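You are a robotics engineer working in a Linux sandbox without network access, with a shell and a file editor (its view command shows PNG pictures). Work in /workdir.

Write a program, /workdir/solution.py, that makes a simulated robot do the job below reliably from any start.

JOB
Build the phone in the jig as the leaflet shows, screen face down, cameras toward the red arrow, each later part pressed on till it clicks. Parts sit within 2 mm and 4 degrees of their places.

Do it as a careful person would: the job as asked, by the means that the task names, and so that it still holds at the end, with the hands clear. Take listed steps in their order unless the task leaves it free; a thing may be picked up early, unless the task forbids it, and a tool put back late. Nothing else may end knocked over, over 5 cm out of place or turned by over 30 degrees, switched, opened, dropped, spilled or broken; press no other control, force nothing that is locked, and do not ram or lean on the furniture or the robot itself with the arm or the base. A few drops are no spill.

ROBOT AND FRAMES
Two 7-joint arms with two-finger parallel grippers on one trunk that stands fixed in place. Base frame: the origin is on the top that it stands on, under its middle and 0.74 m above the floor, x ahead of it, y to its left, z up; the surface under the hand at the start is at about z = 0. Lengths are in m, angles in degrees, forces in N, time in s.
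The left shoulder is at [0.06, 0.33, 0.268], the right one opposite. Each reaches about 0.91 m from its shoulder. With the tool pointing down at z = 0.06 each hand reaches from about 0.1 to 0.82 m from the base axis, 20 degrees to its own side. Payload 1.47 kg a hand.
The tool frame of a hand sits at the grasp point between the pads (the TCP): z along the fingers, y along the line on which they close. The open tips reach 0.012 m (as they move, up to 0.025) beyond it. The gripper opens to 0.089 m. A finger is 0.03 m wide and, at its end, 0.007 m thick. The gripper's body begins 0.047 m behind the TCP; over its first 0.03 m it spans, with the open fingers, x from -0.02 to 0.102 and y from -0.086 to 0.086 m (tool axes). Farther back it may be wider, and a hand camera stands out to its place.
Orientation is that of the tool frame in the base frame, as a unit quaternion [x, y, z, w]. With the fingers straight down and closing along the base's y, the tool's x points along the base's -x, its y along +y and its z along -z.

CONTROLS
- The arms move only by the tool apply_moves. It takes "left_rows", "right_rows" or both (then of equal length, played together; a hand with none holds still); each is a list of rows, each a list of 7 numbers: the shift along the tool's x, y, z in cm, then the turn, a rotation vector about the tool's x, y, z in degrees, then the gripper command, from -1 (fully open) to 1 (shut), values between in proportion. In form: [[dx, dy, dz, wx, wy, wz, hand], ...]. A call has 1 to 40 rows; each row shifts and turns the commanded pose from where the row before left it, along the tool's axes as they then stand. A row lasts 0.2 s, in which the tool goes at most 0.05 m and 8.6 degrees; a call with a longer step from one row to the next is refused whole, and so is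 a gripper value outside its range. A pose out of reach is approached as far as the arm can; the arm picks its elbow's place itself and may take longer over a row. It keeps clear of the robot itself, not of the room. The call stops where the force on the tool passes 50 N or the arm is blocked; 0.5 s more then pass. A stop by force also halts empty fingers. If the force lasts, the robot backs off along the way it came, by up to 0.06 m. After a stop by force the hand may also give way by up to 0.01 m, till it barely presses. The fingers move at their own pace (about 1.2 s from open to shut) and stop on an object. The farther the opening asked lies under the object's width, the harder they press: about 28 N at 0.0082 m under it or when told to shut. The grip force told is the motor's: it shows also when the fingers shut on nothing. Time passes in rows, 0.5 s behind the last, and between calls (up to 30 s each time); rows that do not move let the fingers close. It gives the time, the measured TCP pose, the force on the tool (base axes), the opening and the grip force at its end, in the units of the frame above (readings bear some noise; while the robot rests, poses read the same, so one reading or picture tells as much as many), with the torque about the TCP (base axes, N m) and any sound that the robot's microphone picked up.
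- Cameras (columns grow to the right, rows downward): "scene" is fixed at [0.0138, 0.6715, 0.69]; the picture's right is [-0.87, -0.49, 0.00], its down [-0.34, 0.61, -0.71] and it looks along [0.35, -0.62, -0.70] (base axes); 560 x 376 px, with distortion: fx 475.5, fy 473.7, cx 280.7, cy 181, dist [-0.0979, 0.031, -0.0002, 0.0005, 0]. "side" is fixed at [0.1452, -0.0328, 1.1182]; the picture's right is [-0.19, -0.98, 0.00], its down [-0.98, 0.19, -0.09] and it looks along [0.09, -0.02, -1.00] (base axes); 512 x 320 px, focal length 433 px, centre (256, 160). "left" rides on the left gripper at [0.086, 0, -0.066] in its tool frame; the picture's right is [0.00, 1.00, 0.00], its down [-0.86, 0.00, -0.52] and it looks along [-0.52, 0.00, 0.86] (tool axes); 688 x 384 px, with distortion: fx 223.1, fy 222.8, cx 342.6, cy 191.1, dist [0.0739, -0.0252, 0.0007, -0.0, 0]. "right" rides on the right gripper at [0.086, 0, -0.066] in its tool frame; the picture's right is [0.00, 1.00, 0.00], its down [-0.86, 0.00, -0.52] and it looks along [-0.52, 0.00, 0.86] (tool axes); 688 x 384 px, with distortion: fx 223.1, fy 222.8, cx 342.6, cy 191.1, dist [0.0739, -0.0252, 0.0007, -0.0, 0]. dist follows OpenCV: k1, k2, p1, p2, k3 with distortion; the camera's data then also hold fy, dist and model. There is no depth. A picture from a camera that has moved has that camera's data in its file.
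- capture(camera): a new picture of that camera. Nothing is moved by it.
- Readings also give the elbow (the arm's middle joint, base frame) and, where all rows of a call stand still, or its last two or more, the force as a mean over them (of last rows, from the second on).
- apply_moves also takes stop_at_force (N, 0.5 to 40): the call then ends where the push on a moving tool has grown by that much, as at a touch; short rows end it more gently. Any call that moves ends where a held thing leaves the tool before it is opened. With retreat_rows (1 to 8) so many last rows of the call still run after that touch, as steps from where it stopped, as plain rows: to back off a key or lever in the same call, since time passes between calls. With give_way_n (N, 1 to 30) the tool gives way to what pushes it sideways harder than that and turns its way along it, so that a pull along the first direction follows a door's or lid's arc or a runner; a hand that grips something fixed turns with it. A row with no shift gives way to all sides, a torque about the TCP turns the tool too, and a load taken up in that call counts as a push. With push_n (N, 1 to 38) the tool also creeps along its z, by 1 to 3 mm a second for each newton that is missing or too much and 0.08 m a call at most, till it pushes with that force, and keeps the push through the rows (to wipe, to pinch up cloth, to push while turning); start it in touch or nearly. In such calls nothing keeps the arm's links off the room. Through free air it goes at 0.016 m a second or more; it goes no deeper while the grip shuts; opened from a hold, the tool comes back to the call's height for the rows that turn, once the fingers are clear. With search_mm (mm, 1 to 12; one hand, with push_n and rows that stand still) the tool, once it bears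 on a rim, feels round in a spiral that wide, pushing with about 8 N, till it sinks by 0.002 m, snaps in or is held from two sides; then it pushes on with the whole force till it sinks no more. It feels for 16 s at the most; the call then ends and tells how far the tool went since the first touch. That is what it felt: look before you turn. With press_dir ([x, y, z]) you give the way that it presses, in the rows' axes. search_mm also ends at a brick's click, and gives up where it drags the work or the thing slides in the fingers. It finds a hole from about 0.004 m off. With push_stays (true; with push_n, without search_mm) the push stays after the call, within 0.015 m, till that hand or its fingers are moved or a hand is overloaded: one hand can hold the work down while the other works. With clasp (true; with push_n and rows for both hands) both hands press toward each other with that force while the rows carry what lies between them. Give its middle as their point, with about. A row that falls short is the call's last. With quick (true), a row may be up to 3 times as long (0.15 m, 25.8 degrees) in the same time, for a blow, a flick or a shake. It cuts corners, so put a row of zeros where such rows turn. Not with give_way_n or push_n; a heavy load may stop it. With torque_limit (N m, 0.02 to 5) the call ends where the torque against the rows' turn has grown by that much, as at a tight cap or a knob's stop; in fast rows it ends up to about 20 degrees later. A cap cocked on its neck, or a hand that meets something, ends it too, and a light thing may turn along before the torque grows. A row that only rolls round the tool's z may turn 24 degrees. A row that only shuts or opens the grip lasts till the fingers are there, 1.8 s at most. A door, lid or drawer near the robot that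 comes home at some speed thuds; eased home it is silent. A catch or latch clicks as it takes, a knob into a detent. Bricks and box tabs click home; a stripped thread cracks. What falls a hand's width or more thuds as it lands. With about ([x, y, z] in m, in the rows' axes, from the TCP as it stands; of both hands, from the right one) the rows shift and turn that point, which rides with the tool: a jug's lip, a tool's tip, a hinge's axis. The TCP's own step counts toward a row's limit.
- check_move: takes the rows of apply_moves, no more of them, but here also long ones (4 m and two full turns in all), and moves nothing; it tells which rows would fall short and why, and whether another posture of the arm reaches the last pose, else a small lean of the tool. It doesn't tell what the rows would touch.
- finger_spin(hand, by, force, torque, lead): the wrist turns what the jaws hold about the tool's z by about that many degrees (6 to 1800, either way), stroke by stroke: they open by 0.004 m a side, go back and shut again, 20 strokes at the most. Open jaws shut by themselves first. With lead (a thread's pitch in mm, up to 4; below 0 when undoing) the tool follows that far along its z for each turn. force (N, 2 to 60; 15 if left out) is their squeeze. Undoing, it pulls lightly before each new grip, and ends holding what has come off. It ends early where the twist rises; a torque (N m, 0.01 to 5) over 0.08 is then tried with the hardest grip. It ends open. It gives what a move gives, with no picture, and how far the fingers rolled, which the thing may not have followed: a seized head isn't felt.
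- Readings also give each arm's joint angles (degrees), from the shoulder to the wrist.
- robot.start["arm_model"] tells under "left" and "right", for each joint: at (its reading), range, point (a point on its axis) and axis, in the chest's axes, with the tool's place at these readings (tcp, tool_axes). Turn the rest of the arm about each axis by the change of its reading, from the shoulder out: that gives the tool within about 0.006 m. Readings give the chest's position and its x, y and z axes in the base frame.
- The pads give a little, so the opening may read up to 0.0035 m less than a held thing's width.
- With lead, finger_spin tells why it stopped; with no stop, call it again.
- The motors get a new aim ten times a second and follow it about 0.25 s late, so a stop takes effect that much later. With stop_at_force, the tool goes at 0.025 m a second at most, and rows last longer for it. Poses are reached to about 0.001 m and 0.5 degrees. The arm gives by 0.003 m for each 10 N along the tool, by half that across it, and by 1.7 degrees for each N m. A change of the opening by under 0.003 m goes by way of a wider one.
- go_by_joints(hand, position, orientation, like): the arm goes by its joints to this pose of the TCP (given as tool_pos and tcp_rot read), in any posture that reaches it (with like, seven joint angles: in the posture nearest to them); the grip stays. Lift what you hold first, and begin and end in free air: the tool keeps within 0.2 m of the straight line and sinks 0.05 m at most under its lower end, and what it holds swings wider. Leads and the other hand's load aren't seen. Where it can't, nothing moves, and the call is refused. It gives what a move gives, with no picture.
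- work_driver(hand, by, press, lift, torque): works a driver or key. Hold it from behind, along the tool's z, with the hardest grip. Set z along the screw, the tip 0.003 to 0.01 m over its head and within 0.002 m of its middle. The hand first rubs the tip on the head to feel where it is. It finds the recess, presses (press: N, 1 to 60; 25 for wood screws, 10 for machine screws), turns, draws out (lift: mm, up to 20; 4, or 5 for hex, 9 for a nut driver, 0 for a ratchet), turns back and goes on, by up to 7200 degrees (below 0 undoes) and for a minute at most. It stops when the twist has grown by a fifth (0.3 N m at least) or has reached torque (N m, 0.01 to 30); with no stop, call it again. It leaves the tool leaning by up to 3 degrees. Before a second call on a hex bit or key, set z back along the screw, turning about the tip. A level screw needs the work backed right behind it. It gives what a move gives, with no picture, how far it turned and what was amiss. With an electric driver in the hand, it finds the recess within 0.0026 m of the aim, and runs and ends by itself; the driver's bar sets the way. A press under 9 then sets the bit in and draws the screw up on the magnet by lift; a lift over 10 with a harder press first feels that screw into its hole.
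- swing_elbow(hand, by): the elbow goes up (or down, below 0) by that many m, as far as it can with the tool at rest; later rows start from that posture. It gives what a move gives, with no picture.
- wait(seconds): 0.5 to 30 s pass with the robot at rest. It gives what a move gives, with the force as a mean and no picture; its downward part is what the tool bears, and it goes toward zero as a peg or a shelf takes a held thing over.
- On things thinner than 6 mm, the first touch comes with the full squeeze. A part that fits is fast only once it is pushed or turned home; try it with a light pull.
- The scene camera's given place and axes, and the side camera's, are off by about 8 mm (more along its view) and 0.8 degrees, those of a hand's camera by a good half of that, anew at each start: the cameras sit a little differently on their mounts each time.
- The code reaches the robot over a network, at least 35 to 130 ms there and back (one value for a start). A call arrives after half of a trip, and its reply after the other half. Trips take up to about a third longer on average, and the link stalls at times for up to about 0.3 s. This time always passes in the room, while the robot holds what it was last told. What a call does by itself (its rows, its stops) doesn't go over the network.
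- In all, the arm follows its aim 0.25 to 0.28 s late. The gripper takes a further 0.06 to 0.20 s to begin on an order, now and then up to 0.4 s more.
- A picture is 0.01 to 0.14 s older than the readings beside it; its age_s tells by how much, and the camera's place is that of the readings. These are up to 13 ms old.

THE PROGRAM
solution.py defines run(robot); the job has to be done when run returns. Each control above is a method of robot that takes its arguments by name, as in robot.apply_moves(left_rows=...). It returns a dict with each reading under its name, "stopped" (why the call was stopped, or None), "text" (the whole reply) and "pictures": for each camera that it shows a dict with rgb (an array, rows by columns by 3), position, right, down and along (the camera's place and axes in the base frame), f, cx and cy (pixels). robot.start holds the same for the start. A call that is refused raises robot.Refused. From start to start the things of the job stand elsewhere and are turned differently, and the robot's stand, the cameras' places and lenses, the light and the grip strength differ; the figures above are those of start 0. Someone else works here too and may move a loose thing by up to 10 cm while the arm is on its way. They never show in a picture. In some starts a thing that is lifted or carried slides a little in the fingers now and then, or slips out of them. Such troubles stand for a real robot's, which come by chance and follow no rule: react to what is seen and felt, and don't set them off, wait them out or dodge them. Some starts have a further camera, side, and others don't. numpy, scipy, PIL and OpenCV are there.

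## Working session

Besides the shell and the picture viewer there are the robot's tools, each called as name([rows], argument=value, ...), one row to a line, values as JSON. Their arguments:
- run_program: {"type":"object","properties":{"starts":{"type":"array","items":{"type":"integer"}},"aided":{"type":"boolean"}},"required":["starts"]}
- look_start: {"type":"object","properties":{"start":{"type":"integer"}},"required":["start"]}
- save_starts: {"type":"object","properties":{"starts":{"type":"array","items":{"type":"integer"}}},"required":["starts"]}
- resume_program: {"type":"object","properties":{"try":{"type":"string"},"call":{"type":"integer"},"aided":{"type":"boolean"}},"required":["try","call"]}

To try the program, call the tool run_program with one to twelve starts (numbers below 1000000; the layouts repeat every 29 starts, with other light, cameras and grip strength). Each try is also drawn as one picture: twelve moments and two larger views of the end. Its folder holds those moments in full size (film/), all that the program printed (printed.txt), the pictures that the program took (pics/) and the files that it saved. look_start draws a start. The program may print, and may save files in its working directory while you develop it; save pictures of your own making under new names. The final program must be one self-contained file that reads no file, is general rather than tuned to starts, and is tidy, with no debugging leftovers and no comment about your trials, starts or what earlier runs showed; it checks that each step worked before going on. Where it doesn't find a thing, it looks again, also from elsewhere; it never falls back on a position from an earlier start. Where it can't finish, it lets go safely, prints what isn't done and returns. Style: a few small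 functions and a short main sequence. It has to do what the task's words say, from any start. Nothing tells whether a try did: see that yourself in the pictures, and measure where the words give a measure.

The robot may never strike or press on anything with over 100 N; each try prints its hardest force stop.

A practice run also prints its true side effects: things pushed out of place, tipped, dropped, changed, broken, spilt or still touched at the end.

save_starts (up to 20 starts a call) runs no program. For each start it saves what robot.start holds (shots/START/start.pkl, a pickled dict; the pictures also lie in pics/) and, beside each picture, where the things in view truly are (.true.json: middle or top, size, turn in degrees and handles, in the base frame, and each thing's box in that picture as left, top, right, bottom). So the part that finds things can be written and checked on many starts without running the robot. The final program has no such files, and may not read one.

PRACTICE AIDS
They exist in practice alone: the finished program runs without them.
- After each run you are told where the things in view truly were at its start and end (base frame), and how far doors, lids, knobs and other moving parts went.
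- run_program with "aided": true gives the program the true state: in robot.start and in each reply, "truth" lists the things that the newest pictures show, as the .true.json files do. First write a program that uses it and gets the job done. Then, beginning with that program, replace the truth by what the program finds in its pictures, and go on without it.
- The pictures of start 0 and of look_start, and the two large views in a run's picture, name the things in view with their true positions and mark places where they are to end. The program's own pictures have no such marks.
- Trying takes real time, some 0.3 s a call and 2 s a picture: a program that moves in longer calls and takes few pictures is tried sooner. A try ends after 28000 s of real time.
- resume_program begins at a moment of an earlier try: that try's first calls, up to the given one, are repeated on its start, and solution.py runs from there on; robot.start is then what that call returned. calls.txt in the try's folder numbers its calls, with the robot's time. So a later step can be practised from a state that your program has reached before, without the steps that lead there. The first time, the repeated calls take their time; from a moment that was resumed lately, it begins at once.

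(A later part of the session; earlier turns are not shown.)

```bash
cd /workdir && cat src/c_parts.py src/c_search.py
```

```text
# ---------------------------------------------------------------- the parts

CORNERS = list(product((1, -1), (1, -1)))
JIG_MODEL = Model(box(0, 0, 175.4, 95.5, 0, 5.9, 'slate', 6), (np.array([(-70.5, 0), (-85.1, 11), (-85.1, -11)]), 5.9, 5.9, 'red'),
            box(0, 0, 133.1, 67.4, 5.9, 14, 'cream'), *[disc(a * 77.8, b * 37.8, 5.8, 5.9, 7, 'silver') for a, b in CORNERS],
            *[box(a * 64.2, b * 23.3, 3.9, 19.8, 14, 18.3, 'cream stop') for a, b in CORNERS],
            *[box(a * 56.3, b * 31.3, 19.8, 3.9, 14, 18.3, 'cream stop') for a, b in CORNERS])


def rim(x, y, length, width, bottom, top, colour):
    """The four walls round a pocket."""
    return ([box(x + a * (length / 2 + 0.7), y, 0.7, width + 2.1, bottom, top, colour) for a in (1, -1)]
            + [box(x, y + a * (width / 2 + 0.7), length + 0.7, 0.7, bottom, top, colour) for a in (1, -1)])


def brackets(x, length):
    """The four corners round a bay of the chassis."""
    return [wall for a, b in CORNERS for wall in (box(x + a * (length / 2 + 0.7), b * 21.5, 0.7, 7, 1.2, 2.8, 'black'),
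                                                  box(x + a * (length / 2 - 2.5), b * 24.7, 7, 0.7, 1.2, 2.8, 'black'))]


def plated(length, width, height, colour, *patches, radius=0):
    """A block with patches (x, y, length, width, colour) printed on top."""
    return [box(0, 0, length, width, 0, height, colour, radius), *[box(*patch[:4], height, height, patch[4]) for patch in patches]]


def cover(length, height, leg, *patches):
    return [*[box(0, side * 25.8, leg, 1.2, 0, height - 1.3, 'navy leg') for side in (1, -1)],
            box(0, 0, length, 52.9, height - 1.3, height, 'navy', 4), *[box(*patch[:4], height, height, patch[4]) for patch in patches]]


CHASSIS_POCKETS = [(-52.9, 16.5, 10, 8), (-53, 0, 8, 13), (-52.9, -16.5, 8, 8),
                   (48.2, 17.3, 18, 13), (48.8, 0, 20, 15), (48.2, -17, 9.6, 9.6)]
BOARD_POCKETS = [(-7.5, 14.9, 13, 13), (8.4, 14.9, 11, 11), (0, -1.7, 27.4, 13.2), (0, -16.5, 22, 11)]
MODELS = {
    'jig': JIG_MODEL,
    'touch screen': Model(*plated(124, 58, 2.6, 'orange', (-14.9, 0, 74, 43.9, 'dark'), (47.1, 0, 26, 18, 'yellow'),
                                  (43.8, 0, 8, 12, 'dark'), radius=7.2), disc(-52.8, -16.5, 6, 2.6, 2.6, 'dark')),
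    'phone chassis': Model(*plated(120.8, 54.8, 1.2, 'grey', *[(*pocket, 'steel') for pocket in CHASSIS_POCKETS],
                                   (-29.2, 0, 32, 48, 'steel'), (12.7, 0, 46, 48, 'steel bay'), radius=6),
                           *[wall for pocket in CHASSIS_POCKETS for wall in rim(*pocket, 1.2, 2.8, 'black')],
                           *brackets(-29.2, 32), *brackets(12.7, 46)),
    'selfie camera': Model(*plated(7.8, 7.8, 4.6, 'orange', (0, 0, 3.8, 3.8, 'dark'))),
    'earpiece': Model(*plated(7.5, 12.5, 4.1, 'silver', (0, 0, 3.8, 9.6, 'dark'))),
    'headphone socket': Model(*plated(9.9, 7.9, 4.9, 'white', (3.1, 0, 2.8, 5.7, 'orange'))),
    'port board': Model(*plated(19.7, 15, 1.5, 'green'), box(5.5, 0, 7.8, 8.2, 1.5, 4.1, 'silver'), box(-5.4, 0, 3.7, 9.7, 1.5, 3.1, 'black')),
    'vibration motor': Model(disc(0, 0, 9.4, 0, 4, 'gold')),
    'loudspeaker': Model(*plated(17.6, 12.5, 4.5, 'black', (0, 0, 13, 8.5, 'silver'))),
    'mainboard': Model(*plated(31.7, 47.8, 2.5, 'green', *[(*pocket, 'moss') for pocket in BOARD_POCKETS],
                               *[(x, y, 0.63 * length, 0.63 * width, 'dark') for x, y, length, width in BOARD_POCKETS]),
                       *[wall for pocket in BOARD_POCKETS for wall in rim(*pocket, 2.5, 3.9, 'silver')]),
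    'zoom camera': Model(*plated(10.8, 10.8, 4, 'blue'), disc(0, 0, 7, 4, 4.9, 'lens')),
    'wide camera': Model(*plated(12.7, 12.7, 4.1, 'silver'), disc(0, 0, 9.7, 4.1, 4.9, 'lens')),
    'card reader': Model(*plated(21.6, 10.7, 3.1, 'black', (5, 0, 8.7, 8.3, 'gold'), (-5, 0, 8.7, 8.3, 'gold'))),
    'chip shield': Model(*plated(27.1, 13, 3.1, 'silver', *[(x, y, 1, 1, 'dark') for x in (-9, -3, 3, 9) for y in (-3, 3)], radius=1)),
    'pouch battery': Model(*plated(45.5, 47.7, 5.3, 'dark', (-19.9, 0, 5.7, 47.7, 'yellow'))),
    'speaker cover': Model(*cover(21, 6.3, 14, (0, 0, 10, 30, 'silver'))),
    'board cover': Model(*cover(45.9, 7, 36, (6.1, 15, 29.1, 14.4, 'window'), (-2, -10, 30, 20, 'silver'))),
    'back shell': Model(*plated(123.5, 57.6, 10.7, 'jade', (-29.2, 14.9, 30.5, 16, 'window'), radius=7.2)),
    'camera bezel': Model(*plated(34.7, 19.7, 3, 'black', radius=3.6), *[disc(x, 0, 11, 3, 3.7, 'silver') for x in (-8, 8)],
                          *[disc(x, 0, 9.3, 3.7, 3.7, 'lens') for x in (-8, 8)]),
}

COLOURS = {  # per cent of the brightness round about
    'black': (30, 30, 30), 'dark': (47, 46, 44), 'lens': (28, 29, 31), 'slate': (42, 45, 48), 'steel': (78, 80, 79),
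    'steel bay': (100, 101, 98), 'grey': (119, 121, 116), 'silver': (112, 114, 110), 'white': (137, 135, 123),
    'cream': (106, 104, 92), 'cream stop': (106, 104, 92), 'red': (95, 36, 34), 'orange': (125, 85, 52),
    'yellow': (188, 150, 70), 'gold': (115, 98, 47), 'green': (50, 79, 58), 'moss': (50, 70, 54), 'jade': (52, 102, 89),
    'blue': (27, 51, 89), 'navy': (38, 45, 69), 'navy leg': (38, 45, 69)}
UPRIGHT, UPSIDE_DOWN, ON_SIDE, ON_END = (0, 0), (180, 0), (0, 90), (90, 0)


@dataclass(eq=False)
class Part:
    name: str
    seat: tuple  # where the middle of its underside goes, in the jig's frame
    symmetry: int  # how many turns about its z look alike
    across: int  # 0 if the fingers close along the jig's y as it goes in, 90 if along x
    grip: tuple  # where the finger corners hold it
    waist: float = 0  # its width there, if that is not its whole width

    def __post_init__(self):
        self.model = MODELS[self.name]
        self.length = self.model.size.max()
        self.grain = 1 if self.length < 19 else 1.6 if self.length < 60 else 2.4 if self.length < 150 else 4
        self.attitudes = [UPRIGHT]
        if self.length < 18:
            self.attitudes += [ON_SIDE] + [UPSIDE_DOWN] * (self.symmetry <= 4) + [ON_END] * (self.symmetry < 4)


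PARTS = [  # in the order of the leaflet
    Part('touch screen', (0, 0, 14), 1, 0, (0, 0, 0.4)),
    Part('phone chassis', (0, 0, 16.6), 1, 0, (0, 0, -0.9)),
    Part('selfie camera', (-52.9, -16.5, 17.8), 4, 90, (0, 0, 2)),
    Part('earpiece', (-53, 0, 17.8), 2, 90, (0, 0, 1.8)),
    Part('headphone socket', (-52.9, 16.5, 17.8), 1, 90, (0, 0, 2)),
    Part('port board', (48.8, 0, 17.8), 1, 0, (5, 0, 2), waist=8.2),
    Part('vibration motor', (48.2, -17, 17.8), 12, 90, (0, 0, 1.7)),
    Part('loudspeaker', (48.2, 17.3, 17.8), 2, 90, (0, 0, 2)),
    Part('mainboard', (-29.2, 0, 17.8), 1, 0, (0, 0, 0.4)),
    Part('zoom camera', (-20.8, 14.9, 20.3), 4, 0, (0, 0, 1.7)),
    Part('wide camera', (-36.7, 14.9, 20.3), 4, 0, (0, 0, 1.7)),
    Part('card reader', (-29.2, -16.5, 20.3), 2, 0, (0, 0, 1)),
    Part('chip shield', (-29.2, -1.7, 20.3), 2, 90, (0, 0, 1.1)),
    Part('pouch battery', (12.7, 0, 17.8), 1, 0, (0, 0, 1.5)),
    Part('speaker cover', (48.5, 0, 17.8), 2, 0, (0, 0, 2)),
    Part('board cover', (-35.4, 0, 17.8), 1, 0, (0, 0, 2)),
    Part('back shell', (0, 0, 16.6), 1, 0, (0, 0, 4)),
    Part('camera bezel', (-29.2, 14.9, 27.3), 2, 0, (0, 0, 0.7)),
]
JIG = Part('jig', (0, 0, 0), 1, 0, ())

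# ---------------------------------------------------------------- finding things in pictures

def tones(colours):
    """Brightness and two hues, each in units of how much it varies with the light."""
    axes = np.float32([[1 / 3, 1 / 3, 1 / 3], [0.7, 0, -0.7], [-0.4, 0.8, -0.4]]) / np.float32([[0.4], [0.14], [0.1]])
    return np.log(np.maximum(np.float32(colours), 0) + 10) @ axes.T


def edge_field(image):
    """The directions of the edges, as doubled angles, weak edges counting nearly like strong ones."""
    gx, gy = (cv2.Sobel(np.log(np.maximum(image, 0) + 25), -1, 1 - axis, axis) / 8 for axis in (0, 1))
    field = np.stack([(gx * gx - gy * gy).sum(2), (2 * gx * gy).sum(2)])
    strength = np.hypot(*field)
    return field / (0.5 * strength + blur(strength, 1.5) + 0.002)


def plane(frame, shape, grain):
    """A grid of points round the frame's origin."""
    rows, columns = np.indices(shape)
    return apply(frame, np.stack([columns - shape[1] / 2, rows - shape[0] / 2, 0 * rows], -1) * grain)


def roughness(views, points):
    """How strong an edge most of the pictures show at each point of a grid of about 1 mm."""
    strengths = []
    for view in views:
        image, seen = view.sample(points, 1)
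        slopes = [cv2.Sobel(np.log(image + 25), -1, 1 - axis, axis) / 8 for axis in (0, 1)]
        strengths.append(np.ma.masked_array(norm(np.dstack(slopes), axis=2), seen == 0))
    return np.ma.median(np.ma.stack(strengths), axis=0).filled(0)


class Sheet:
    """What pictures show of the level plane round a frame, ready to be matched with templates."""

    def __init__(self, views, frame, size, grain):
        self.frame, self.grain = frame, grain
        self.shape = tuple(fft.next_fast_len(int(side / grain), real=True) for side in size[::-1])
        points, layers = plane(frame, self.shape, grain), 0
        for view in views:
            image, seen = view.sample(points, grain)
            tone = tones(image).transpose(2, 0, 1)
            layers = layers + seen * np.concatenate([edge_field(image), tone, [(tone ** 2).sum(0), seen]]) / len(views)
        self.spectra = fft.rfft2(layers)

    def pose_at(self, row, column, yaw):
        return self.frame @ pose((column - self.shape[1] / 2) * self.grain, (row - self.shape[0] / 2) * self.grain, 0, yaw)


@lru_cache(maxsize=100)
def template(model, attitude, yaw, grain):
    """The model seen from above, as weights for the layers of a sheet."""
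    T = pose(yaw=yaw) @ resting(model, attitude)
    points = apply(T, model.points)[:, :2] / grain
    half = int(np.abs(points).max()) + 4
    faces = model.paint((points + half + 0.5) * 4 - 0.5, T[2, :3] * 1e5, (8 * half + 4,) * 2)
    paints = [COLOURS.get(shade and shade[0]) for shade in model.shades]
    table = np.float32([(*paint, 1) if paint else (90, 40, 150, 0) for paint in paints])[np.r_[0, model.shade]]
    image = blur(cv2.resize(table[faces], (2 * half + 1,) * 2, interpolation=cv2.INTER_AREA), 0.7)
    edges, weight, tone = edge_field(image[..., :3]), image[..., 3] ** 8, tones(image[..., :3]).transpose(2, 0, 1)
    weight = weight / weight.sum()
    return np.concatenate([edges / (edges ** 2).sum(), -2 * tone * weight, [weight, weight * (tone ** 2).sum(0)]]), half


def resting(model, attitude):
    """The pose of the model, tipped by these angles, with the middle of its top at the origin."""
    points = apply(turn(*attitude), model.points)
    return pose(*-(points.min(0) + points.max(0))[:2] / 2, -points[:, 2].max()) @ turn(*attitude)


def match(part, sheets, count):
    """The likeliest poses of the part with its top in one of the sheets."""
    model, shape, grain, found = part.model, sheets[0].shape, sheets[0].grain, []
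    for attitude in part.attitudes:
        span = 180 if 90 in attitude else 360 / part.symmetry
        yaws = np.linspace(0, span, int(np.radians(span) * norm(model.size[:2]) / (5 * grain)) + 1, endpoint=False)
        best, best_yaw = np.zeros((2, len(sheets), *shape), np.float32)
        for yaw in yaws:
            layers, half = template(model, attitude, yaw, grain)
            spectra = fft.fft(fft.rfft(layers[:, ::-1, ::-1], shape[1]), shape[0], axis=1)
            for sheet, scores, angles in zip(sheets, best, best_yaw):
                products = sheet.spectra * spectra
                edges, tint = fft.irfft2([products[:2].sum(0), products[2:].sum(0)], shape)
                score = np.roll(edges / (1 + np.maximum(tint, 0) / 5), (-half, -half), (0, 1))
                angles[score > scores] = yaw
                np.maximum(scores, score, out=scores)
        for sheet, scores, angles in zip(sheets, best, best_yaw):
            peaks = np.argwhere((scores == cv2.dilate(scores, np.ones((9, 9)))) & (scores > 0.1))
            for row, column in peaks[np.argsort(-scores[tuple(peaks.T)])[:count]]:
                T = sheet.pose_at(row, column, angles[row, column]) @ resting(model, attitude)
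                found.append(Sighting(part, T, scores[row, column] * (1 if attitude == UPRIGHT else 0.72)))
    return likeliest(found)


def likeness(T, patch):
    """The share of the picture's edges that the painting explains, lessened for wrong colours."""
    light = patch.view.light()[tuple((patch.corner + np.array(patch.usable.shape[::-1]) * patch.step // 2)[::-1])]
    areas, wrong = [1e-6], [np.full(3, 9)]
    for (name, axis, outward), colour, share in zip(patch.model.shades[1:], patch.colours, patch.shares[patch.usable].T):
        if name in COLOURS and T[2, axis] * (2 * outward - 1) > 0.6:
            areas.append(norm(share))
            wrong.append(tones(100 * colour / light) - tones(COLOURS[name]))
    tint = np.average(np.minimum(np.square(wrong).sum(1), 20), weights=areas)
    return (1 - (np.sum(patch.errors ** 2) + 1) / (np.sum(patch.contrast ** 2) + 1)) / (1 + tint / 20)


def levelled(T):
    """The pose turned by the least angle that makes one of its axes vertical, and that angle."""
    axis = T[:3, np.argmax(np.abs(T[2, :3]))]
    tilt = np.cross(axis * np.sign(axis[2]), [0, 0, 1])
    angle = np.arcsin(min(norm(tilt), 1))
    return moved_to(twist([0, 0, 0, *tilt / (norm(tilt) + 1e-9) * angle]) @ T, T[:3, 3]), np.degrees(angle)


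@dataclass
class Sighting:
    part: Part
    T: np.ndarray
    score: float
    views: list = ()

    @property
    def centre(self):
        return apply(self.T, self.part.model.middle)

    @property
    def outline(self):
        return apply(self.T, self.part.model.points)

    @property
    def upright(self):
        return self.T[2, 2] > 0.71

    def turned(self, about, x=0, y=0, z=0):
        return Sighting(self.part, pose(*about) @ turn(x, y, z) @ pose(*-about) @ self.T, self.score)

    def apart(self, other):
        return norm((self.centre - other.centre)[:2])


def likeliest(sightings):
    return sorted(sightings, key=lambda found: -found.score)


def refined(guess, views):
    """Fits the part to the pictures. A part that seems to lean only a little lies flat."""
    part, large = guess.part, guess.part.length > 30
    T, patches = fit(part.model, views, guess.T, [4, 4, 4, 15, 15, 10], ((3, 1.5, 6), (1, 0.7, 4)) if large else ((1, 1.2, 5), (1, 0.5, 4)))
    if levelled(T)[1] < 150 / part.length:
        T = levelled(T)[0]
        T, patches = fit(part.model, views, T, [2, 2, 2, *5 * np.abs(T[2, :3]) + 0.01], ((1, 0.5, 3),))
    return Sighting(part, T, np.mean([likeness(T, patch) for patch in patches]) * np.sqrt(guess.score * (1 + large)), views)


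def examine(part, views, point):
    """The pose near the point in which the part best suits pictures taken from several sides."""
    grain, side = 0.6 * part.grain, norm(part.model.size[:2]) + 30
    heights = np.arange(3, max(30, point[2] + 10), 2.5 * grain)
    guesses = match(part, [Sheet(views, pose(*point[:2], z), (side, side), grain) for z in heights], 1)
    if not guesses:
        return Sighting(part, pose(*point), 0, views)
    starts = []
    for guess in guesses:
        if guess.score > 0.6 * guesses[0].score and all(guess.T[2, :3] @ other.T[2, :3] < 0.5 for other in starts):
            starts.append(guess)
    starts += [guess.turned(guess.centre, z=180) for guess in starts if abs(guess.T[2, 2]) < 0.5 or part.symmetry == 1 and part.length < 50]
    best = likeliest(refined(guess, views) for guess in starts)[0]
    if best.score < 0.5:
        flat = next((guess for guess in guesses if guess.upright), guesses[0])
        leaning = [flat.turned(flat.centre + [0, 0, 2], *min(30, 1000 / part.length) * unit(way)) for way in range(0, 360, 60)]
        best = likeliest([best] + [refined(guess, views) for guess in leaning if guess.score > 0.2])[0]
    return best
```

```bash
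cd /workdir && cat src/d_arm.py src/e_bench.py
```

```text
# ---------------------------------------------------------------- arms

BASES = {'left': np.array([60., 330, 0]), 'right': np.array([60., -330, 0])}
POLE = np.zeros(3)
FULL_WIDTH = 88.8
CARRY_HEIGHT = 100
HULL = np.array([(0, 0, -10, 30), (0, 50, -60, 36), (0, -50, -60, 36), (0, 0, -75, 42), (50, 0, -80, 25),
                 (90, 0, -78, 28), (0, 0, -125, 48), (0, 0, -185, 55), (0, 0, -250, 60)], float)


class Room:
    """The space that the hands may use, as a map of distances to what stands up from the table."""
    LOW, CELL = np.array([-300., -800, 0]), 10
    CELLS = (115, 160, 50)

    def __init__(self, safe_x, views=()):
        self.safe_x = safe_x
        grid = np.stack(np.indices(self.CELLS, np.float32), -1) * self.CELL + self.LOW
        x, z = grid[..., 0], grid[..., 2]
        free = (x < safe_x + 20 + z / 2) & (x < safe_x + 300) | (z > 290) & (x < safe_x + 300)
        for view in views:
            free[~free] = np.concatenate([view.sees_table(some) for some in np.array_split(grid[~free], 6)])
        for k in range(22, -1, -1):  # the leaflets lean back, by one cell in two
            free[:-1, :, k] |= free[1:, :, k + 2]
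        for centre, radius in ((BASES['left'], 45), (BASES['right'], 45), (POLE, 45)):
            free &= norm((grid - centre)[..., :2], axis=-1) > radius
        self.gaps = (ndimage.distance_transform_edt(free) * self.CELL).astype(np.float32)

    def gap(self, points):
        return ndimage.map_coordinates(self.gaps, ((points - self.LOW) / self.CELL).T, order=1, mode='nearest')

    def crowding(self, T):
        """How far the hand at T lacks a margin of 20 mm."""
        return max(0, np.max(HULL[:, 3] + 20 - self.gap(apply(T, HULL[:, :3]))))


class Arm:
    def __init__(self, robot, side, room):
        self.robot, self.side, self.base = robot, side, BASES[side]
        self.mount, self.blur, self.cast, self.jig, self.room = CAMERA, 0.8, np.ones(3), None, room
        self.sounds = []
        self.read(robot.start)
        self.aim, self.opening, self.parked = self.T, FULL_WIDTH, False

    def read(self, reply):
        value = lambda name: reply[f'{self.side}_{name}']
        self.T = twist(np.r_[np.array(value('tool_pos')) * 1000, Rotation.from_quat(value('tcp_rot')).as_rotvec()])
        self.width, self.squeeze = value('grip_width') * 1000, value('gripper_force')
        self.force, self.wrist = np.array(value('force')), value('joint angles')[6] * np.sign(self.base[1])
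        self.elbow, self.stopped = np.array(value('elbow')) * 1000, reply['stopped']
        self.sounds += re.findall('snap|pop|click', ' '.join(re.findall('^heard.*', reply['text'], re.M)))

    def rows(self, poses, step=45, most_turn=8):
        """The rows through the poses, and the aim that they leave after the robot's rounding."""
        rows, aim = [], self.aim
        for goal in poses:
            start, shift, spin = aim, goal[:3, 3] - aim[:3, 3], untwist(inv(aim) @ goal)[3:]
            count = int(max(1, np.ceil(norm(shift) / step), np.ceil(np.degrees(norm(spin)) / most_turn)))
            for share in np.arange(1, count + 1) / count:
                v = untwist(inv(aim) @ pose(*shift * share) @ start @ twist([0, 0, 0, *spin * share]))
                row = np.r_[np.round(v[:3] / 10, 2), np.round(np.degrees(v[3:]), 1)]
                aim = aim @ twist(np.r_[row[:3] * 10, np.radians(row[3:])])
                rows.append([*row.tolist(), float(np.clip(1 - 2 * self.opening / FULL_WIDTH, -1, 1))])
        return rows, aim

    def move(self, *poses, step=45, **options):
        rows, self.aim = self.rows(poses, step)
        for first in range(0, len(rows), 40):
            self.read(self.robot.apply_moves(**{f'{self.side}_rows': rows[first:first + 40]}, **options))
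            if self.stopped:
                break
        arrived = not self.stopped and distance(self.T, self.aim) < 4 and angle_between(self.T, self.aim) < 3
        if not arrived:
            self.aim = self.T
        return arrived

    def grip(self, opening):
        self.opening = opening
        self.move(self.aim, self.aim)

    def settle(self, goal, sideways, upward):
        """Goes to the goal and corrects what is left, till it is within these bounds."""
        self.move(goal, goal, step=8)
        for _ in range(8):
            error = goal[:3, 3] - self.T[:3, 3]
            if norm(error[:2]) < sideways and abs(error[2]) < upward:
                break
            aim = pose(*0.6 * error) @ self.aim
            self.move(aim, aim)

    def feel_down(self, depth, step=1):
        """Sinks till it touches something, and tells whether it did."""
        self.move(raised(self.aim, -depth), step=step, stop_at_force=1.5)
        return bool(self.stopped)

    def push_down(self, force, **options):
        self.move(self.aim, self.aim, self.aim, push_n=force, press_dir=(-self.T[2, :3]).tolist(), **options)
        self.aim = self.T

    def rise(self, height):
        self.move(raised(self.aim, min(height, 6)), raised(self.aim, height), step=20)

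    def can_reach(self, poses):
        rows, _ = self.rows(poses, 2000, 100)
        return f'{self.side} hand would fall short' not in self.robot.check_move(**{f'{self.side}_rows': rows})

    def polar(self, T):
        x, y, _ = T[:3, 3] - self.base
        return np.hypot(x, y), np.degrees(np.arctan2(y, x))

    def free_spot(self, radius, azimuth):
        """The nearest place where the upright hand can turn freely."""
        spot = self.base + max(radius, 260) * unit(azimuth)
        for centre, least in ((POLE, 200), *((base, 200) for base in BASES.values())):
            spot = centre + (spot - centre) * max(1, least / norm(spot - centre))
        return np.array([min(spot[0], self.room.safe_x), spot[1], 0])

    def wrist_after(self, start, wrist, goal):
        return wrist + wrap(yaw_of(goal) - yaw_of(start)) - (self.polar(goal)[1] - self.polar(start)[1])

    def route(self, start, wrist, goal):
        """The poses from start to goal: straight if they are near, else upright over the free zone."""
        spin = wrap(yaw_of(goal) - yaw_of(start))
        unwound = wrap(self.wrist_after(start, wrist, goal)) - self.wrist_after(start, wrist, goal)
        if distance(start, goal) < 170 and angle_between(start, goal) < 50 and abs(unwound) < 1:
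            return [goal]
        legs = []
        for T in (start, goal):
            high = raised(T, max(0, CARRY_HEIGHT - T[2, 3]))
            upright = hand(*self.free_spot(*self.polar(T))[:2], high[2, 3], yaw_of(T))
            legs.append([high, moved_to(high, (high + upright)[:3, 3] / 2), upright])
        a, b = (np.array([*self.polar(leg[2]), leg[2][2, 3]]) for leg in legs)
        count = int(max(abs(spin + unwound), 2 * abs(b[1] - a[1])) / 70) + 1
        across = [hand(*self.free_spot(*(a + (b - a) * share)[:2])[:2], (a + (b - a) * share)[2],
                       yaw_of(start) + (spin + unwound) * share) for share in np.arange(1, count) / count]
        return legs[0] + across + legs[1][::-1] + [goal]

    def strain(self, goal):
        """How much a pose is to be avoided: obstacles, a wrist near its stop or in line with the forearm."""
        radius, azimuth = self.polar(goal)
        wrist_radius = norm((apply(goal, [0, 0, -250]) - self.base)[:2])
        toward_base = goal[:3, 2] @ unit(azimuth)
        return (self.room.crowding(goal) / 3 + max(0, 30 - abs(wrap(yaw_of(goal) - azimuth))) / 10
                + 8 * max(0, toward_base - 0.2) + max(0, 220 - wrist_radius, wrist_radius - 650) / 40)

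    def go(self, goal):
        """Travels to the goal, if it is in reach."""
        route = self.route(self.T, self.wrist, goal)
        if not self.can_reach(route):
            return False
        self.parked = False
        return self.move(*route)

    def raise_elbow(self):
        """Turning the hand lets the elbow drift aside, where it loses reach."""
        wrist = apply(self.T, [0, 0, -200]) - self.base
        if abs(np.cross(wrist, self.elbow - self.base)[2]) > 70 * norm(wrist[:2]):
            self.read(self.robot.swing_elbow(hand=self.side, by=0.3))

    def park(self):
        self.raise_elbow()
        outward = 65 * np.sign(self.base[1])
        for heading in sorted((outward + 90, outward - 90, outward + 180), key=lambda h: abs(wrap(h - yaw_of(self.T)))):
            self.parked = self.parked or self.go(hand(*(self.base + 400 * unit(outward))[:2], 320, heading))

    def shoot(self):
        return View(self.robot.capture(camera=self.side)['pictures'][self.side], self)

    def look(self, target, height, earlier=(), leans=(0, 15, 31), headings=range(0, 360, 30), slants=(0, 22, 35)):
        """A picture of the target with the fingertips that far above it, from another side than the earlier ones."""
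        self.raise_elbow()
        options = []
        for heading, lean, slant, side in product(headings, leans, slants, range(0, 360, 45)):
            if slant == 0 and side:
                continue
            camera = hand(0, 0, 0, heading, lean) @ self.mount
            above = height + 28 + camera[2, 3]
            eye = target + above * (np.tan(np.radians(slant)) * unit(side) + [0, 0, 1])
            camera = moved_to(camera, eye)
            x, y, z = apply(inv(camera), target)
            if abs(x) > 0.8 * z or not -0.6 * z < y < 0.15 * z:
                continue
            goal, sight = camera @ inv(self.mount), (eye - target) / norm(eye - target)
            sameness = sum(max(0, sight @ view.sight(target) - 0.75) for view in earlier)
            travel = abs(wrap(self.wrist_after(self.T, self.wrist, goal)) - self.wrist)
            if self.room.crowding(goal) < 15:
                options.append((self.strain(goal) + slant / 40 + z / 50 + travel / 90 + 20 * sameness, goal))
        options.sort(key=lambda option: option[0])
        for _, goal in options[:6] + options[6:100:6]:
            if self.go(goal):
                return self.shoot()
        return None


# ---------------------------------------------------------------- the bench

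SURE, LEAST = 0.43, 0.28  # scores of a sighting
MAP_CELL = 5
MAP = plane(pose(330, 40), (250, 140), MAP_CELL)


class Bench:
    """What is known of the work place: the jig, the free table, and where each part may lie."""

    def __init__(self, robot):
        room = Room(300)
        self.arms = [Arm(robot, side, room) for side in BASES]
        self.spots, self.built, self.free = {}, [], None

    def nearest(self, point):
        return sorted(self.arms, key=lambda arm: norm(arm.base - point))

    def use(self, arm):
        for other in self.arms:
            if other is not arm and not other.parked:
                other.park()
        return arm

    def look(self, point, height, *earlier, **options):
        """A picture of the point by the nearer arm that can take it."""
        for extra, arm in product((0, 40, 100), self.nearest(point)):
            if norm(arm.base - point) < 750:
                view = self.use(arm).look(np.array(point, float), height + extra, earlier, **options)
                if view:
                    return view
        raise Trouble(f'cannot look at {np.round(point)}')

    def seats(self, part, arm):
        return [arm.jig @ pose(*part.seat, yaw) for yaw in np.arange(part.symmetry) * 360 / part.symmetry]

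    def standing(self, arm):
        """The jig and what is built in it, as (model, pose)."""
        return [(part.model, self.seats(part, arm)[0]) for part in [JIG] + self.built]

    def waiting(self, but=None):
        """The other loose parts, where they most likely lie."""
        return [spots[0] for part, spots in self.spots.items() if spots and part is not but and part not in self.built]

    def expect(self, part, T):
        """Notes where the part was last seen or left."""
        self.spots[part] = [Sighting(part, T, 1)] + [spot for spot in self.spots[part] if spot.score < 1]


def find_jig(bench):
    """Looks over the table from high up for the jig, and for what stands in the way of the arms."""
    for shift in (0, -120):
        views = [bench.look((x + shift, y, 0), 320, leans=(31,))
                 for x, y in ((450, 150), (480, 450), (300, 400), (300, -350), (480, -330), (450, -40))]
        sheets = [Sheet([view], pose(*view.T[:2, 3], 12), (900, 900), JIG.grain) for view in views]
        found = match(JIG, sheets, 1)[0]
        note('jig', found.score, found.centre, yaw_of(found.T))
        if found.score > 0.25:
            room = Room(found.centre[0] + 110, views)
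            for arm in bench.arms:
                arm.room, arm.jig = room, pose(*found.centre[:2], 0, yaw_of(found.T))
            return
    raise Trouble('the jig was not found')


def calibrate(bench, arm):
    """Fits the jig's pose and the camera's place on the hand to pictures of the jig from all round."""
    azimuth, spread, mount_spread = arm.polar(arm.jig)[1], [15, 15, 0.01, 0.01, 0.01, 5], [5, 5, 8, 0.6, 0.6, 0.6]
    views = [bench.use(arm).look(apply(arm.jig, [0, 0, 14]), 45, leans=(lean,), headings=azimuth + side + np.array([-20, 0, 20]))
             for side, lean in ((60, 45), (120, 0), (180, -10), (240, 45), (300, 0))]
    views = [view for view in views if view]
    if len(views) < 3:
        raise Trouble(f'the {arm.side} hand cannot look at the jig')
    T = match(JIG, [Sheet(views, raised(arm.jig, 14), (300, 300), JIG.grain)], 1)[0].T
    T, _ = fit(JIG.model, views, pose(*T[:2, 3], 0, yaw_of(T)), spread, ((6, 1.5, 6), (3, 1.2, 4), (2, 1, 3)), mount_spread)

    def redness(end):
        samples = [view.sample(plane(end @ pose(-81, 0, 5.9), (10, 6), 1), 1) for view in views]
        return sum(np.sum(seen * (image[..., 0] - image[..., 1])) for image, seen in samples)

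    T = max((T, T @ turn(z=180)), key=redness)

    def misfit(sigma):
        arm.blur = sigma
        return sum(np.log(patch.variance) for patch in fit(JIG.model, views[:3], T, spread, ((1, 0.5, 1),))[1])

    arm.blur = min((0.4, 0.6, 0.8, 1.1, 1.5), key=misfit)
    arm.jig, patches = fit(JIG.model, views, T, spread, ((1, 0.5, 4),), mount_spread)
    cream = np.median([patch.colours[JIG.model.shades.index(('cream', 2, True)) - 1] for patch in patches], 0) / COLOURS['cream']
    arm.cast = cream / cream.mean()
    note('calibrated', arm.side, len(views), arm.jig[:3, 3], yaw_of(arm.jig), untwist(inv(CAMERA) @ arm.mount)[:3], arm.blur, [likeness(arm.jig, p) for p in patches])
    return views


def scan(part, sheets, count=5):
    """The places in the sheets where the part may lie."""
    spots = []
    for spot in match(part, sheets, count):
        if all(spot.apart(other) > 8 + part.length / 3 for other in spots):
            spots.append(spot)
    return spots


def overview(view, grain):
    return Sheet([view], pose(*view.T[:2, 3], 11, yaw_of(view.tool)), (380, 560), grain)


def survey(bench):
    """Takes pictures till the whole table within reach is seen, and notes where the parts may lie."""
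    room, points, views = bench.arms[0].room, MAP.reshape(-1, 3), []
    open_table = lambda places: room.gap(places * [1, 1, 0] + [0, 0, 50]) > 12
    unseen = ((np.min([norm(points - base, axis=1) for base in BASES.values()], 0) < 610) & (points[:, 0] > 20)
              & (np.abs(points[:, 1] - 40) < 580) & open_table(points)).reshape(MAP.shape[:2])
    table = np.zeros_like(unseen)
    while unseen.sum() > 15 and len(views) < 22:
        own_side = (MAP[..., 1] > 0) == (bench.arms[1].parked)
        wanted = unseen * own_side if (unseen * own_side).sum() > 8 else unseen
        cell = np.unravel_index(np.argmax(blur(np.float32(wanted), 14) * wanted), unseen.shape)
        unseen &= norm(MAP - MAP[cell], axis=2) > 20
        try:
            views.append(bench.look(MAP[cell], 90, leans=(31,)))
        except Trouble:
            continue
        seen = (views[-1].sample(MAP + [0, 0, 8], 1)[1] > 0) & (norm((MAP - views[-1].T[:3, 3])[..., :2], axis=2) < 1.3 * views[-1].T[2, 3])
        table |= seen & views[-1].sees_table(points).reshape(seen.shape)
        unseen &= ~seen
    bench.free = ndimage.distance_transform_edt(np.pad(table, 1))[1:-1, 1:-1] * MAP_CELL
    taken, sheets = [], []
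    for part in sorted(set(PARTS) - set(bench.built), key=lambda part: -part.length):
        if not sheets or sheets[0].grain != part.grain:
            sheets = [overview(view, part.grain) for view in views]
        spots = [spot for spot in scan(part, sheets) if open_table(spot.centre[None])[0]]
        for spot in spots:
            spot.score *= 0.6 if any(covers(other, spot) for other in taken) else 1
        bench.spots[part] = likeliest(spots)[:10]
        taken += bench.spots[part][:int(part.length > 17)]
    note('survey', len(views), unseen.sum())


def covers(large, small, margin=2):
    return all(np.abs(apply(inv(large.T), small.centre)[:2]) < large.part.model.size[:2] / 2 + margin)


def inspect(bench, part, point):
    """Looks closely at a place where the part may lie."""
    height, side = 30 + max(0, part.length - 40) / 2, 2 * part.length + 50
    views = [bench.look(point, height, slants=(22, 35))]
    spots = scan(part, [Sheet(views, pose(*point[:2], point[2] + 2), (side, side), 0.7 * part.grain)], 2)
    point = max(spots, key=lambda spot: spot.score - norm(spot.centre - point) / 200).centre if spots else point
    for _ in range(2):
        views = views + [bench.look(point, height, *views, slants=(22, 35))]
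        found = examine(part, views, point)
        note('examined', part.name, len(views), found.score, found.centre, yaw_of(found.T), np.degrees(np.arccos(found.T[2, 2])), truth=part.name)
        if found.score < 0.15 or found.score > 0.5 and found.upright and (levelled(found.T)[1] < 1 or part.length > 30):
            break
        point = found.centre
    if found.score > LEAST and (found.score < 0.55 or not found.upright) and is_something_else(bench, found):
        found.score = 0
    return found


def is_something_else(bench, found):
    """Whether what was found is only a piece of a larger part."""
    for spot in bench.waiting():
        if spot.part.length > found.part.length and covers(spot, found, 6):
            rival = examine(spot.part, found.views, spot.centre)
            note('rival', spot.part.name, rival.score, covers(rival, found, -1))
            if covers(rival, found, -1) and rival.upright and rival.score > max(SURE, 0.8 * found.score):
                return True
    return False


def look_around(bench, part, point):
    """The places within a hand's length of the point where the part may lie now."""
    views = [bench.look(point, 90, leans=(31,))]
    views.append(bench.look(point, 90, *views, leans=(31,), headings=yaw_of(views[0].tool) + np.arange(90, 271, 30)))
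    spots = scan(part, [overview(view, part.grain) for view in views])
    return [Sighting(part, spot.T, spot.score + 0.1) for spot in spots if norm(spot.centre - point) < 125]


def locate(bench, part):
    """Finds the part: at its likeliest place, round about there, at the other places, then all over the table."""
    for last_resort in (False, True):
        spots, tried, best = list(bench.spots[part]), [], Sighting(part, pose(), 0)
        while spots and len(tried) < 7 and best.score < (SURE if len(tried) < 3 else LEAST + 0.07):
            spot = spots.pop(0)
            if all(spot.apart(other) > 10 for other in tried):
                tried.append(spot)
                with suppress(Trouble):
                    best = likeliest([best, inspect(bench, part, spot.centre)])[0]
                    if len(tried) == 1 and best.score < SURE:
                        spots = likeliest(spots + look_around(bench, part, spot.centre))
        if best.score > LEAST:
            bench.expect(part, best.T)
            return best
        if not last_resort:
            survey(bench)
    raise Trouble(f'the {part.name} was not found')
```

```bash
cd /workdir && cat src/f_hands.py && cat dev.py build.py ed.py rec.py cfg.json
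```

```text
# ---------------------------------------------------------------- choosing a grip

@dataclass
class Hold:
    """A way to take a part. The frame, given in the part, lies between the finger corners with its z up."""
    frame: np.ndarray
    width: float
    lean: float
    tipping: float = 0  # how far the part is to be tipped over as it is put down
    play: float = 7  # how much wider the fingers are opened

    @property
    def tool(self):
        return self.frame @ hand(0, 0, 0, 0, self.lean) @ pose(15, 0, -tip_depth(self.width))

    @property
    def opening(self):
        return self.width + self.play

    def fingers(self):
        """Points on the open fingertips, in the part."""
        ys = np.outer((1, -1), (self.width / 2 + 0.7, self.opening / 2 + 3.5, self.opening / 2 + 7.5)).ravel()
        outline = [(x, 0) for x in range(-15, 16, 3)] + [(-15, -z) for z in range(3, 22, 3)]
        return apply(self.tool, [(x, y, tip_depth(self.width) + z) for (x, z), y in product(outline, ys)])


def holds(found):
    """The ways to take the part as it lies."""
    part, T = found.part, found.T
    up = np.round(levelled(T)[0][2, :3])
    ahead = np.array([1, 0, 0] if up[2] else [0, 0, -1])  # a part on its side shows its underside that way
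    base = pose(*part.model.middle)
    base[:3, :3] = np.array([ahead, np.cross(up, ahead), up]).T
    size = np.abs(base[:3, :3].T) @ part.model.size
    base = base @ pose(z=-size[2] / 2)
    for angle in range(0, 360, 30 if part.symmetry > 4 and up[2] else 90):
        depth, width = size[:2] if angle % 180 == 0 else size[1::-1]
        if found.upright:
            if width < 70 and not (part.waist and angle % 180):
                yield from (Hold(pose(*part.grip, angle), part.waist or width, lean) for lean in (30, 18, 45))
            continue
        yield Hold(base @ pose(0, 0, size[2] / 2 - 1.2, angle), width, 30)
        if up[2]:
            yield Hold(base @ pose(yaw=angle) @ pose(depth / 2 - 2, 0, 0.5), width, 62, -62 - np.degrees(np.arcsin(min(depth - 2, 10.5) / 30)))
        elif angle == 0:
            yield Hold(base @ pose(depth / 2 + 0.3, 0, min(size[2] - 4.5, size[2] / 2 - 1.2 if part.symmetry > 4 else 99)), width, 3, 57)


def neighbours(bench, found):
    """The loose parts that lie close to this one."""
    near = [examine(spot.part, found.views, spot.centre) for spot in bench.waiting(but=found.part)
            if norm((spot.outline - found.centre)[:, :2], axis=1).min() < min(found.part.length, 60) / 2 + 18]
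    return [other for other in near if other.score > LEAST and other.apart(found) > 4]


def overlap(points, model, T):
    return model.buries(apply(inv(T), points)).max()


def clear_spots(bench, found, radius):
    """Places on the bare table to put the part down."""
    free = bench.free
    for other in bench.waiting(but=found.part):
        free = np.minimum(free, norm((MAP - other.centre)[..., :2], axis=2) - other.part.length / 2)
    reach = np.min([norm(MAP - base, axis=2) for base in BASES.values()], 0)
    merit = np.minimum(free, radius) - norm(MAP - found.centre, axis=2) / 25 - np.abs(reach - 330) / 15
    for _ in range(4):
        spot = MAP[np.unravel_index(np.argmax(merit), merit.shape)]
        merit = merit - 99 * (norm(MAP - spot, axis=2) < 80)
        yield spot


def free_radius(bench, found):
    """How far round the part the table is bare."""
    around = norm((MAP - found.centre)[..., :2], axis=2)
    return around[(bench.free == 0) & (around > found.part.length + 8)].min()


def on_table(found, hold, spot, heading):
    """The pose of the part as it is let go at the spot."""
    T = pose(yaw=heading) @ turn(y=hold.tipping) @ inv(hold.frame)
    lowest = apply(T, np.vstack([found.part.model.points, hold.fingers()]))[:, 2].min()
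    return pose(*(spot - apply(T, found.part.model.middle))[:2], -lowest) @ T


def awkwardness(bench, found, hold, others):
    """What speaks against a hold: things under the fingers, or a hand that comes too near the table."""
    fingers, tool = apply(found.T, hold.fingers()), found.T @ hold.tool
    floor = found.outline[:, 2].min()
    things = bench.standing(found.views[0].arm) + [(other.part.model, other.T) for other in others]
    buried = max(floor - fingers[:, 2].min() - 1, *(overlap(fingers, *thing) for thing in things))
    frame = levelled(found.T @ hold.frame)[0]
    strips = [plane(raised(frame, 2) @ pose(-2, side * (hold.opening / 2 + 5)), (8, 14), 1) for side in (1, -1)]
    clutter = max(roughness(found.views, strip)[1:-1, 1:-1].max() for strip in strips)
    headroom = (apply(tool, HULL[1:, :3])[:, 2] - HULL[1:, 3]).min()
    cramped = headroom < 24 and free_radius(bench, found) < 70
    return min(8 * buried, 12) + buried + (7 - hold.play) / 2 + min(20 * clutter, 4) + 20 * cramped + max(0, 12 - headroom) + 10 * tool[2, 1] ** 2 + abs(hold.lean - 30) / 30


def plan(bench, found, others, failed, to_seat):
    """The best move that an arm can make, as (arm, hold, pose of the part at the end, whether that is its seat):
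    into the phone, else tipped toward upright or as it is onto the bare table."""
    part, options = found.part, []
    spots = list(clear_spots(bench, found, part.length / 2 + 35 if found.upright else 110))
    for hold in (replace(hold, play=play) for hold in holds(found) for play in (7, 4)):
        tool = found.T @ hold.tool
        cost = awkwardness(bench, found, hold, others) + 6 * sum(distance(tool, T) < 8 and angle_between(tool, T) < 20 for T in failed)
        if cost > (12 if others and to_seat else 40):
            continue
        for rank, arm in enumerate(bench.nearest(found.centre)):
            ends = [(0, seat, True) for seat in bench.seats(part, arm) if to_seat and found.upright
                    and abs(wrap(2 * (yaw_of(inv(arm.jig) @ seat @ hold.frame) - part.across))) < 10]
            for (order, spot), heading in product(enumerate(spots), range(0, 360, 45)) if hold.lean == 30 or hold.tipping else ():
                end = on_table(found, hold, spot, heading)
                askew = abs(wrap(part.symmetry * (yaw_of(end) - yaw_of(arm.jig)))) / part.symmetry / 30 * found.upright
                ends.append((order + askew + (2 if hold.tipping else 9), end, False))
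            start = cost + 2 * rank + arm.strain(tool)
            options += [(start + extra + arm.strain(end @ hold.tool), arm, hold, end, seated) for extra, end, seated in ends]
    options.sort(key=lambda option: option[0])
    out_of_reach = set()
    for cost, arm, hold, end, seated in options:
        if len(out_of_reach) < 25 and (arm, id(hold)) not in out_of_reach:
            take, put = found.T @ hold.tool, end @ hold.tool
            there = arm.route(arm.T, arm.wrist, raised(take, 20)) + [take]
            onward = arm.route(raised(take, 20), wrap(arm.wrist_after(arm.T, arm.wrist, take)), raised(put, 20)) + [put]
            if arm.can_reach(there + onward):
                note('plan', part.name, arm.side, cost, 'lean', hold.lean, hold.tipping, 'headings', yaw_of(take), yaw_of(put), seated, len(out_of_reach))
                return arm, hold, end, seated
            out_of_reach.add((arm, id(hold) if not arm.can_reach(there) else id(end)))
    return None


# ---------------------------------------------------------------- taking and putting

def holding(arm, hold):
    return arm.squeeze > 4 and abs(arm.width - hold.width) < 2.5


def take(arm, found, hold):
    """Picks the part up and returns the pose of the tool in the part."""
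    arm.opening = hold.opening
    if not arm.go(raised(found.T @ hold.tool, found.part.model.size[2] + 12)):
        raise Trouble('the hand did not get to the part')
    found = refined(found, found.views + [arm.shoot()])
    _, (patch,) = fit(found.part.model, found.views[-1:], found.T, [1e-3] * 6, ((1, 0.5, 1),))
    note('before grip', likeness(found.T, patch), found.score, found.centre, truth=found.part.name)
    if likeness(found.T, patch) < 0.15:
        raise Trouble('the part is no longer there')
    goal = found.T @ hold.tool
    top = found.outline[:, 2].max() - apply(found.T, hold.frame[:3, 3])[2]
    arm.settle(raised(goal, top + 2), 0.8, 1.5)
    if not arm.feel_down(arm.T[2, 3] - goal[2, 3], step=2):
        arm.settle(goal, 0.8, 0.35)
    elif arm.T[2, 3] > goal[2, 3] + max(1.1, top - 2.2):
        note('blocked', arm.T[:3, 3] - goal[:3, 3])
        raise Trouble('the fingers met something')
    arm.grip(max(0, hold.width - 5))
    grasp = squared(inv(found.T) @ arm.T, hold)
    note('gripped', arm.T[:3, 3] - goal[:3, 3], arm.width, arm.squeeze, arm.force)
    arm.rise(20)
    if not holding(arm, hold):
        raise Trouble('the grip missed')
    return grasp


def squared(grasp, hold):
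    """The pads centre the part and square it to themselves."""
    slip = untwist(inv(hold.tool) @ grasp) * [1, 0, 1, 0, 1, 0]
    return hold.tool @ twist(slip)


def carry(bench, arm, part, hold, grasp, end):
    arrived = arm.go(raised(end @ grasp, part.model.size[2] + 12))
    bench.expect(part, pose(*(arm.T @ inv(grasp))[:2, 3], 6))
    if not arrived or not holding(arm, hold):
        note('carry', arrived, arm.width, arm.squeeze, arm.stopped)
        raise Trouble('the part was lost on the way')


def let_go(arm):
    arm.grip(arm.width + 4)
    arm.rise(12)


def set_down(bench, arm, part, grasp, end):
    arm.move(raised(end @ grasp, 5), step=10)
    arm.feel_down(12, step=1.5)
    note('set down', (arm.T @ inv(grasp))[:3, 3] - end[:3, 3])
    let_go(arm)
    bench.expect(part, end)


def insert(arm, part, hold, grasp, seat):
    """Lowers the part into its place, feeling for the pocket, and lets go."""
    held, (patch,) = fit(part.model, [arm.shoot()], arm.T @ inv(grasp), [1.5, 1.5, 0.3, 1, 1, 1])
    seen = squared(inv(held) @ arm.T, hold)
    note('in hand', likeness(held, patch), untwist(inv(arm.T @ inv(grasp)) @ held)[:3], np.degrees(untwist(inv(arm.T @ inv(grasp)) @ held)[3:]), truth=part.name)
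    if likeness(held, patch) > 0.3 and distance(inv(seen), inv(grasp)) > 0.8:
        grasp = seen
    goal, height = seat @ grasp, max(3, 0.9 * part.model.size[2], 6 * (part is PARTS[0]))
    arm.settle(raised(goal, height), 0.45, 1)
    arm.sounds.clear()
    arm.feel_down(height + 2)
    note('touch', (inv(seat) @ arm.T @ inv(grasp))[:3, 3], arm.sounds)
    if 'snap' not in arm.sounds:
        arm.push_down(3, search_mm=2)
        note('search', (inv(seat) @ arm.T @ inv(grasp))[:3, 3], arm.sounds, arm.stopped, arm.width)
    let_go(arm)


def press(arm, part, seat):
    """Presses on the middle of the part with the corners of the shut fingers till it clicks."""
    goal = raised(seat, part.model.size[2]) @ pose(yaw=yaw_of(arm.T) - yaw_of(seat)) @ Hold(pose(), 0, 30).tool
    arm.opening = 0
    arm.move(raised(goal, 12))
    arm.grip(0)
    arm.settle(raised(goal, 3), 1, 1)
    arm.feel_down(8)
    note('press', arm.T[:3, 3] - goal[:3, 3], arm.sounds)
    for force in (3, 5, 8):
        if 'snap' not in arm.sounds:
            arm.push_down(force)
            note('press', force, arm.T[:3, 3] - goal[:3, 3], arm.sounds)
    arm.rise(12)


def check(bench, arm, part, seat):
    """Looks at the part in the phone and tells whether it sits in its place."""
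    arm.opening = FULL_WIDTH
    arm.rise(15 + max(0, part.length - 40) / 2)
    arm.grip(FULL_WIDTH)
    T, (patch,) = fit(part.model, [arm.shoot()], seat, [2, 2, 0.05, 0.1, 0.1, 5])
    note('check', likeness(T, patch), (inv(seat) @ T)[:3, 3], yaw_of(inv(seat) @ T), arm.sounds, truth=part.name)
    bench.expect(part, seat)
    return True


def handle(bench, found, failed, to_seat=True):
    """Makes one move with the part, or with another that is in its way. Tells whether it is now in the phone."""
    part, others = found.part, neighbours(bench, found)
    move = None if any(overlap(found.outline, other.part.model, other.T) > 3 and other.centre[2] > found.centre[2] + 2 for other in others) \
        else plan(bench, found, others, failed, to_seat)
    if not move:
        if not others or not to_seat:
            raise Trouble(f'no grip was found for the {part.name}')
        handle(bench, locate(bench, min(others, key=lambda other: norm(other.centre - found.centre)).part), failed, to_seat=False)
        return False
    arm, hold, end, seated = move
    failed.append(found.T @ hold.tool)
    grasp = take(bench.use(arm), found, hold)
    carry(bench, arm, part, hold, grasp, end)
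    if not seated:
        set_down(bench, arm, part, grasp, end)
        return False
    insert(arm, part, hold, grasp, end)
    if part is not PARTS[0] and 'snap' not in arm.sounds:
        press(arm, part, end)
    return check(bench, arm, part, end)


def recover(bench):
    """Sets down whatever a hand still holds and lifts it clear."""
    for arm in bench.arms:
        if not arm.parked:
            if arm.squeeze > 4 and arm.width > 3:
                arm.feel_down(arm.T[2, 3] - 20, step=3)
                let_go(arm)
            arm.rise(25)


def install(bench, part):
    failed = []
    for _ in range(8):
        for arm in bench.arms:
            arm.opening = FULL_WIDTH
        try:
            if handle(bench, locate(bench, part), failed):
                bench.built.append(part)
                return
        except Trouble as trouble:
            note('TROUBLE', trouble)
            recover(bench)
    raise Trouble(f'the {part.name} would not go in')


def prepare(robot):
    bench = Bench(robot)
    find_jig(bench)
    for arm in bench.arms[::-1]:
        calibrate(bench, arm)
    survey(bench)
    return bench
import main,rec,time,os,pickle,re,json,traceback,numpy as np
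def fmt(a):
    if isinstance(a,(float,np.floating)): return '%.2f'%a
    if isinstance(a,np.ndarray): return '['+' '.join('%.1f'%v for v in a.ravel())+']'
    if isinstance(a,(list,tuple)): return '['+' '.join(fmt(v) for v in a)+']'
    return str(a)[:90]
def run(robot):
    cfg=json.load(open('/workdir/cfg.json')); robot=rec.Rec(robot); log=open('log.txt','w')
    def note(*a,truth=None):
        t=robot.truth.get(truth); e=' T%s y%s t%s z%s'%(np.round(np.array(t['centre'])*1000).astype(int),t['yaw'],t['tilt'],np.round(np.array(t['foot_top_z'])*1000).astype(int)) if t else ''
        print('%d/%d'%(robot.count,robot.n.get('capture',0)),' '.join(fmt(v) for v in a)+e,file=log,flush=True)
    main.note=note
    def save(b,name):
        for a in b.arms: a.robot=None
        r=b.arms[0].room; g=r.gaps; r.gaps=np.minimum(g,255).astype(np.uint8)
        pickle.dump(b,open('state_%s.pkl'%name,'wb')); r.gaps=g
        for a in b.arms: a.robot=robot
        note('== saved',name,'cpu %.0f'%time.process_time())
    try:
        if robot.start['time']>0:
            b=pickle.load(open('/workdir/runs/'+cfg['state'],'rb')); b.arms[0].room.gaps=b.arms[0].room.gaps.astype(np.float32); P={p.name:p for p in main.PARTS}
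            b.spots={P[p.name]:[main.Sighting(P[p.name],x.T,x.score) for x in s] for p,s in b.spots.items()}; b.built=[P[p.name] for p in b.built]
            for a in b.arms: a.robot=robot; a.read(robot.start)
        else:
            b=main.prepare(robot); save(b,'0')
        if hasattr(main,'clear_jig') and not b.built: main.clear_jig(b)
        for i,p in enumerate(main.PARTS[:cfg.get('upto',18)]):
            if p not in b.built: main.install(b,p); save(b,str(i+1))
        for a in b.arms: a.park()
    except Exception:
        note('FAILED'); traceback.print_exc(file=log); print(traceback.format_exc()[-300:])
    log.flush(); robot.report()
import glob
src=''.join(open(f).read() for f in sorted(glob.glob('/workdir/src/[a-z]_*.py')))
open('/workdir/main.py','w').write(src+'\n\ndef note(*a,**k): pass\n')
def sub(f,*pairs):
    f='/workdir/src/'+f if '/' not in f else f
    s=open(f).read()
    for a,b in zip(pairs[::2],pairs[1::2]):
        assert a in s,(f,a); s=s.replace(a,b)
    open(f,'w').write(s)
def block(f,start,end,new):
    f='/workdir/src/'+f; s=open(f).read(); a=s.index(start); b=s.index(end,a+1) if end else len(s)
    open(f,'w').write(s[:a]+new+s[b:])
import pickle,time,numpy as np,cv2
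def pack(r):
    r=dict(r)
    if r.get('pictures'): r['pictures']={k:{**p,'rgb':cv2.imencode('.png',p['rgb'])[1]} for k,p in r['pictures'].items()}
    return r
def unpack(r):
    if isinstance(r,dict) and r.get('pictures'): r={**r,'pictures':{k:{**p,'rgb':cv2.imdecode(p['rgb'],1)} for k,p in r['pictures'].items()}}
    return r
class Rec:
    def __init__(s,robot):
        s.r=robot; s.start=robot.start; s.Refused=robot.Refused; s.f=open('rec.pkl','wb'); pickle.dump(('start',{},pack(robot.start)),s.f); s.n={}; s.t={}; s.last=robot.start; s.truth={}; s.count=0
    def __getattr__(s,name):
        def f(**k):
            t=time.time(); r=getattr(s.r,name)(**k); s.n[name]=s.n.get(name,0)+1; s.t[name]=s.t.get(name,0)+time.time()-t
            pickle.dump((name,k,pack(r)),s.f); s.f.flush(); s.count+=1
            if 'left_tool_pos' in r: s.last=r
            if name=='check_move': s.check=r
            for t in r.get('truth',[]) or []: s.truth[t['name']]=t
            return r
        return f
    def report(s): print({k:(s.n[k],round(s.t[k])) for k in s.n},'cpu %.0f'%time.process_time(),'robot time',s.last.get('time'))
def load(path):
    out=[]; f=open(path,'rb')
    while True:
        try: out.append(pickle.load(f))
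        except (EOFError,pickle.UnpicklingError): return out
{"upto":18}
```

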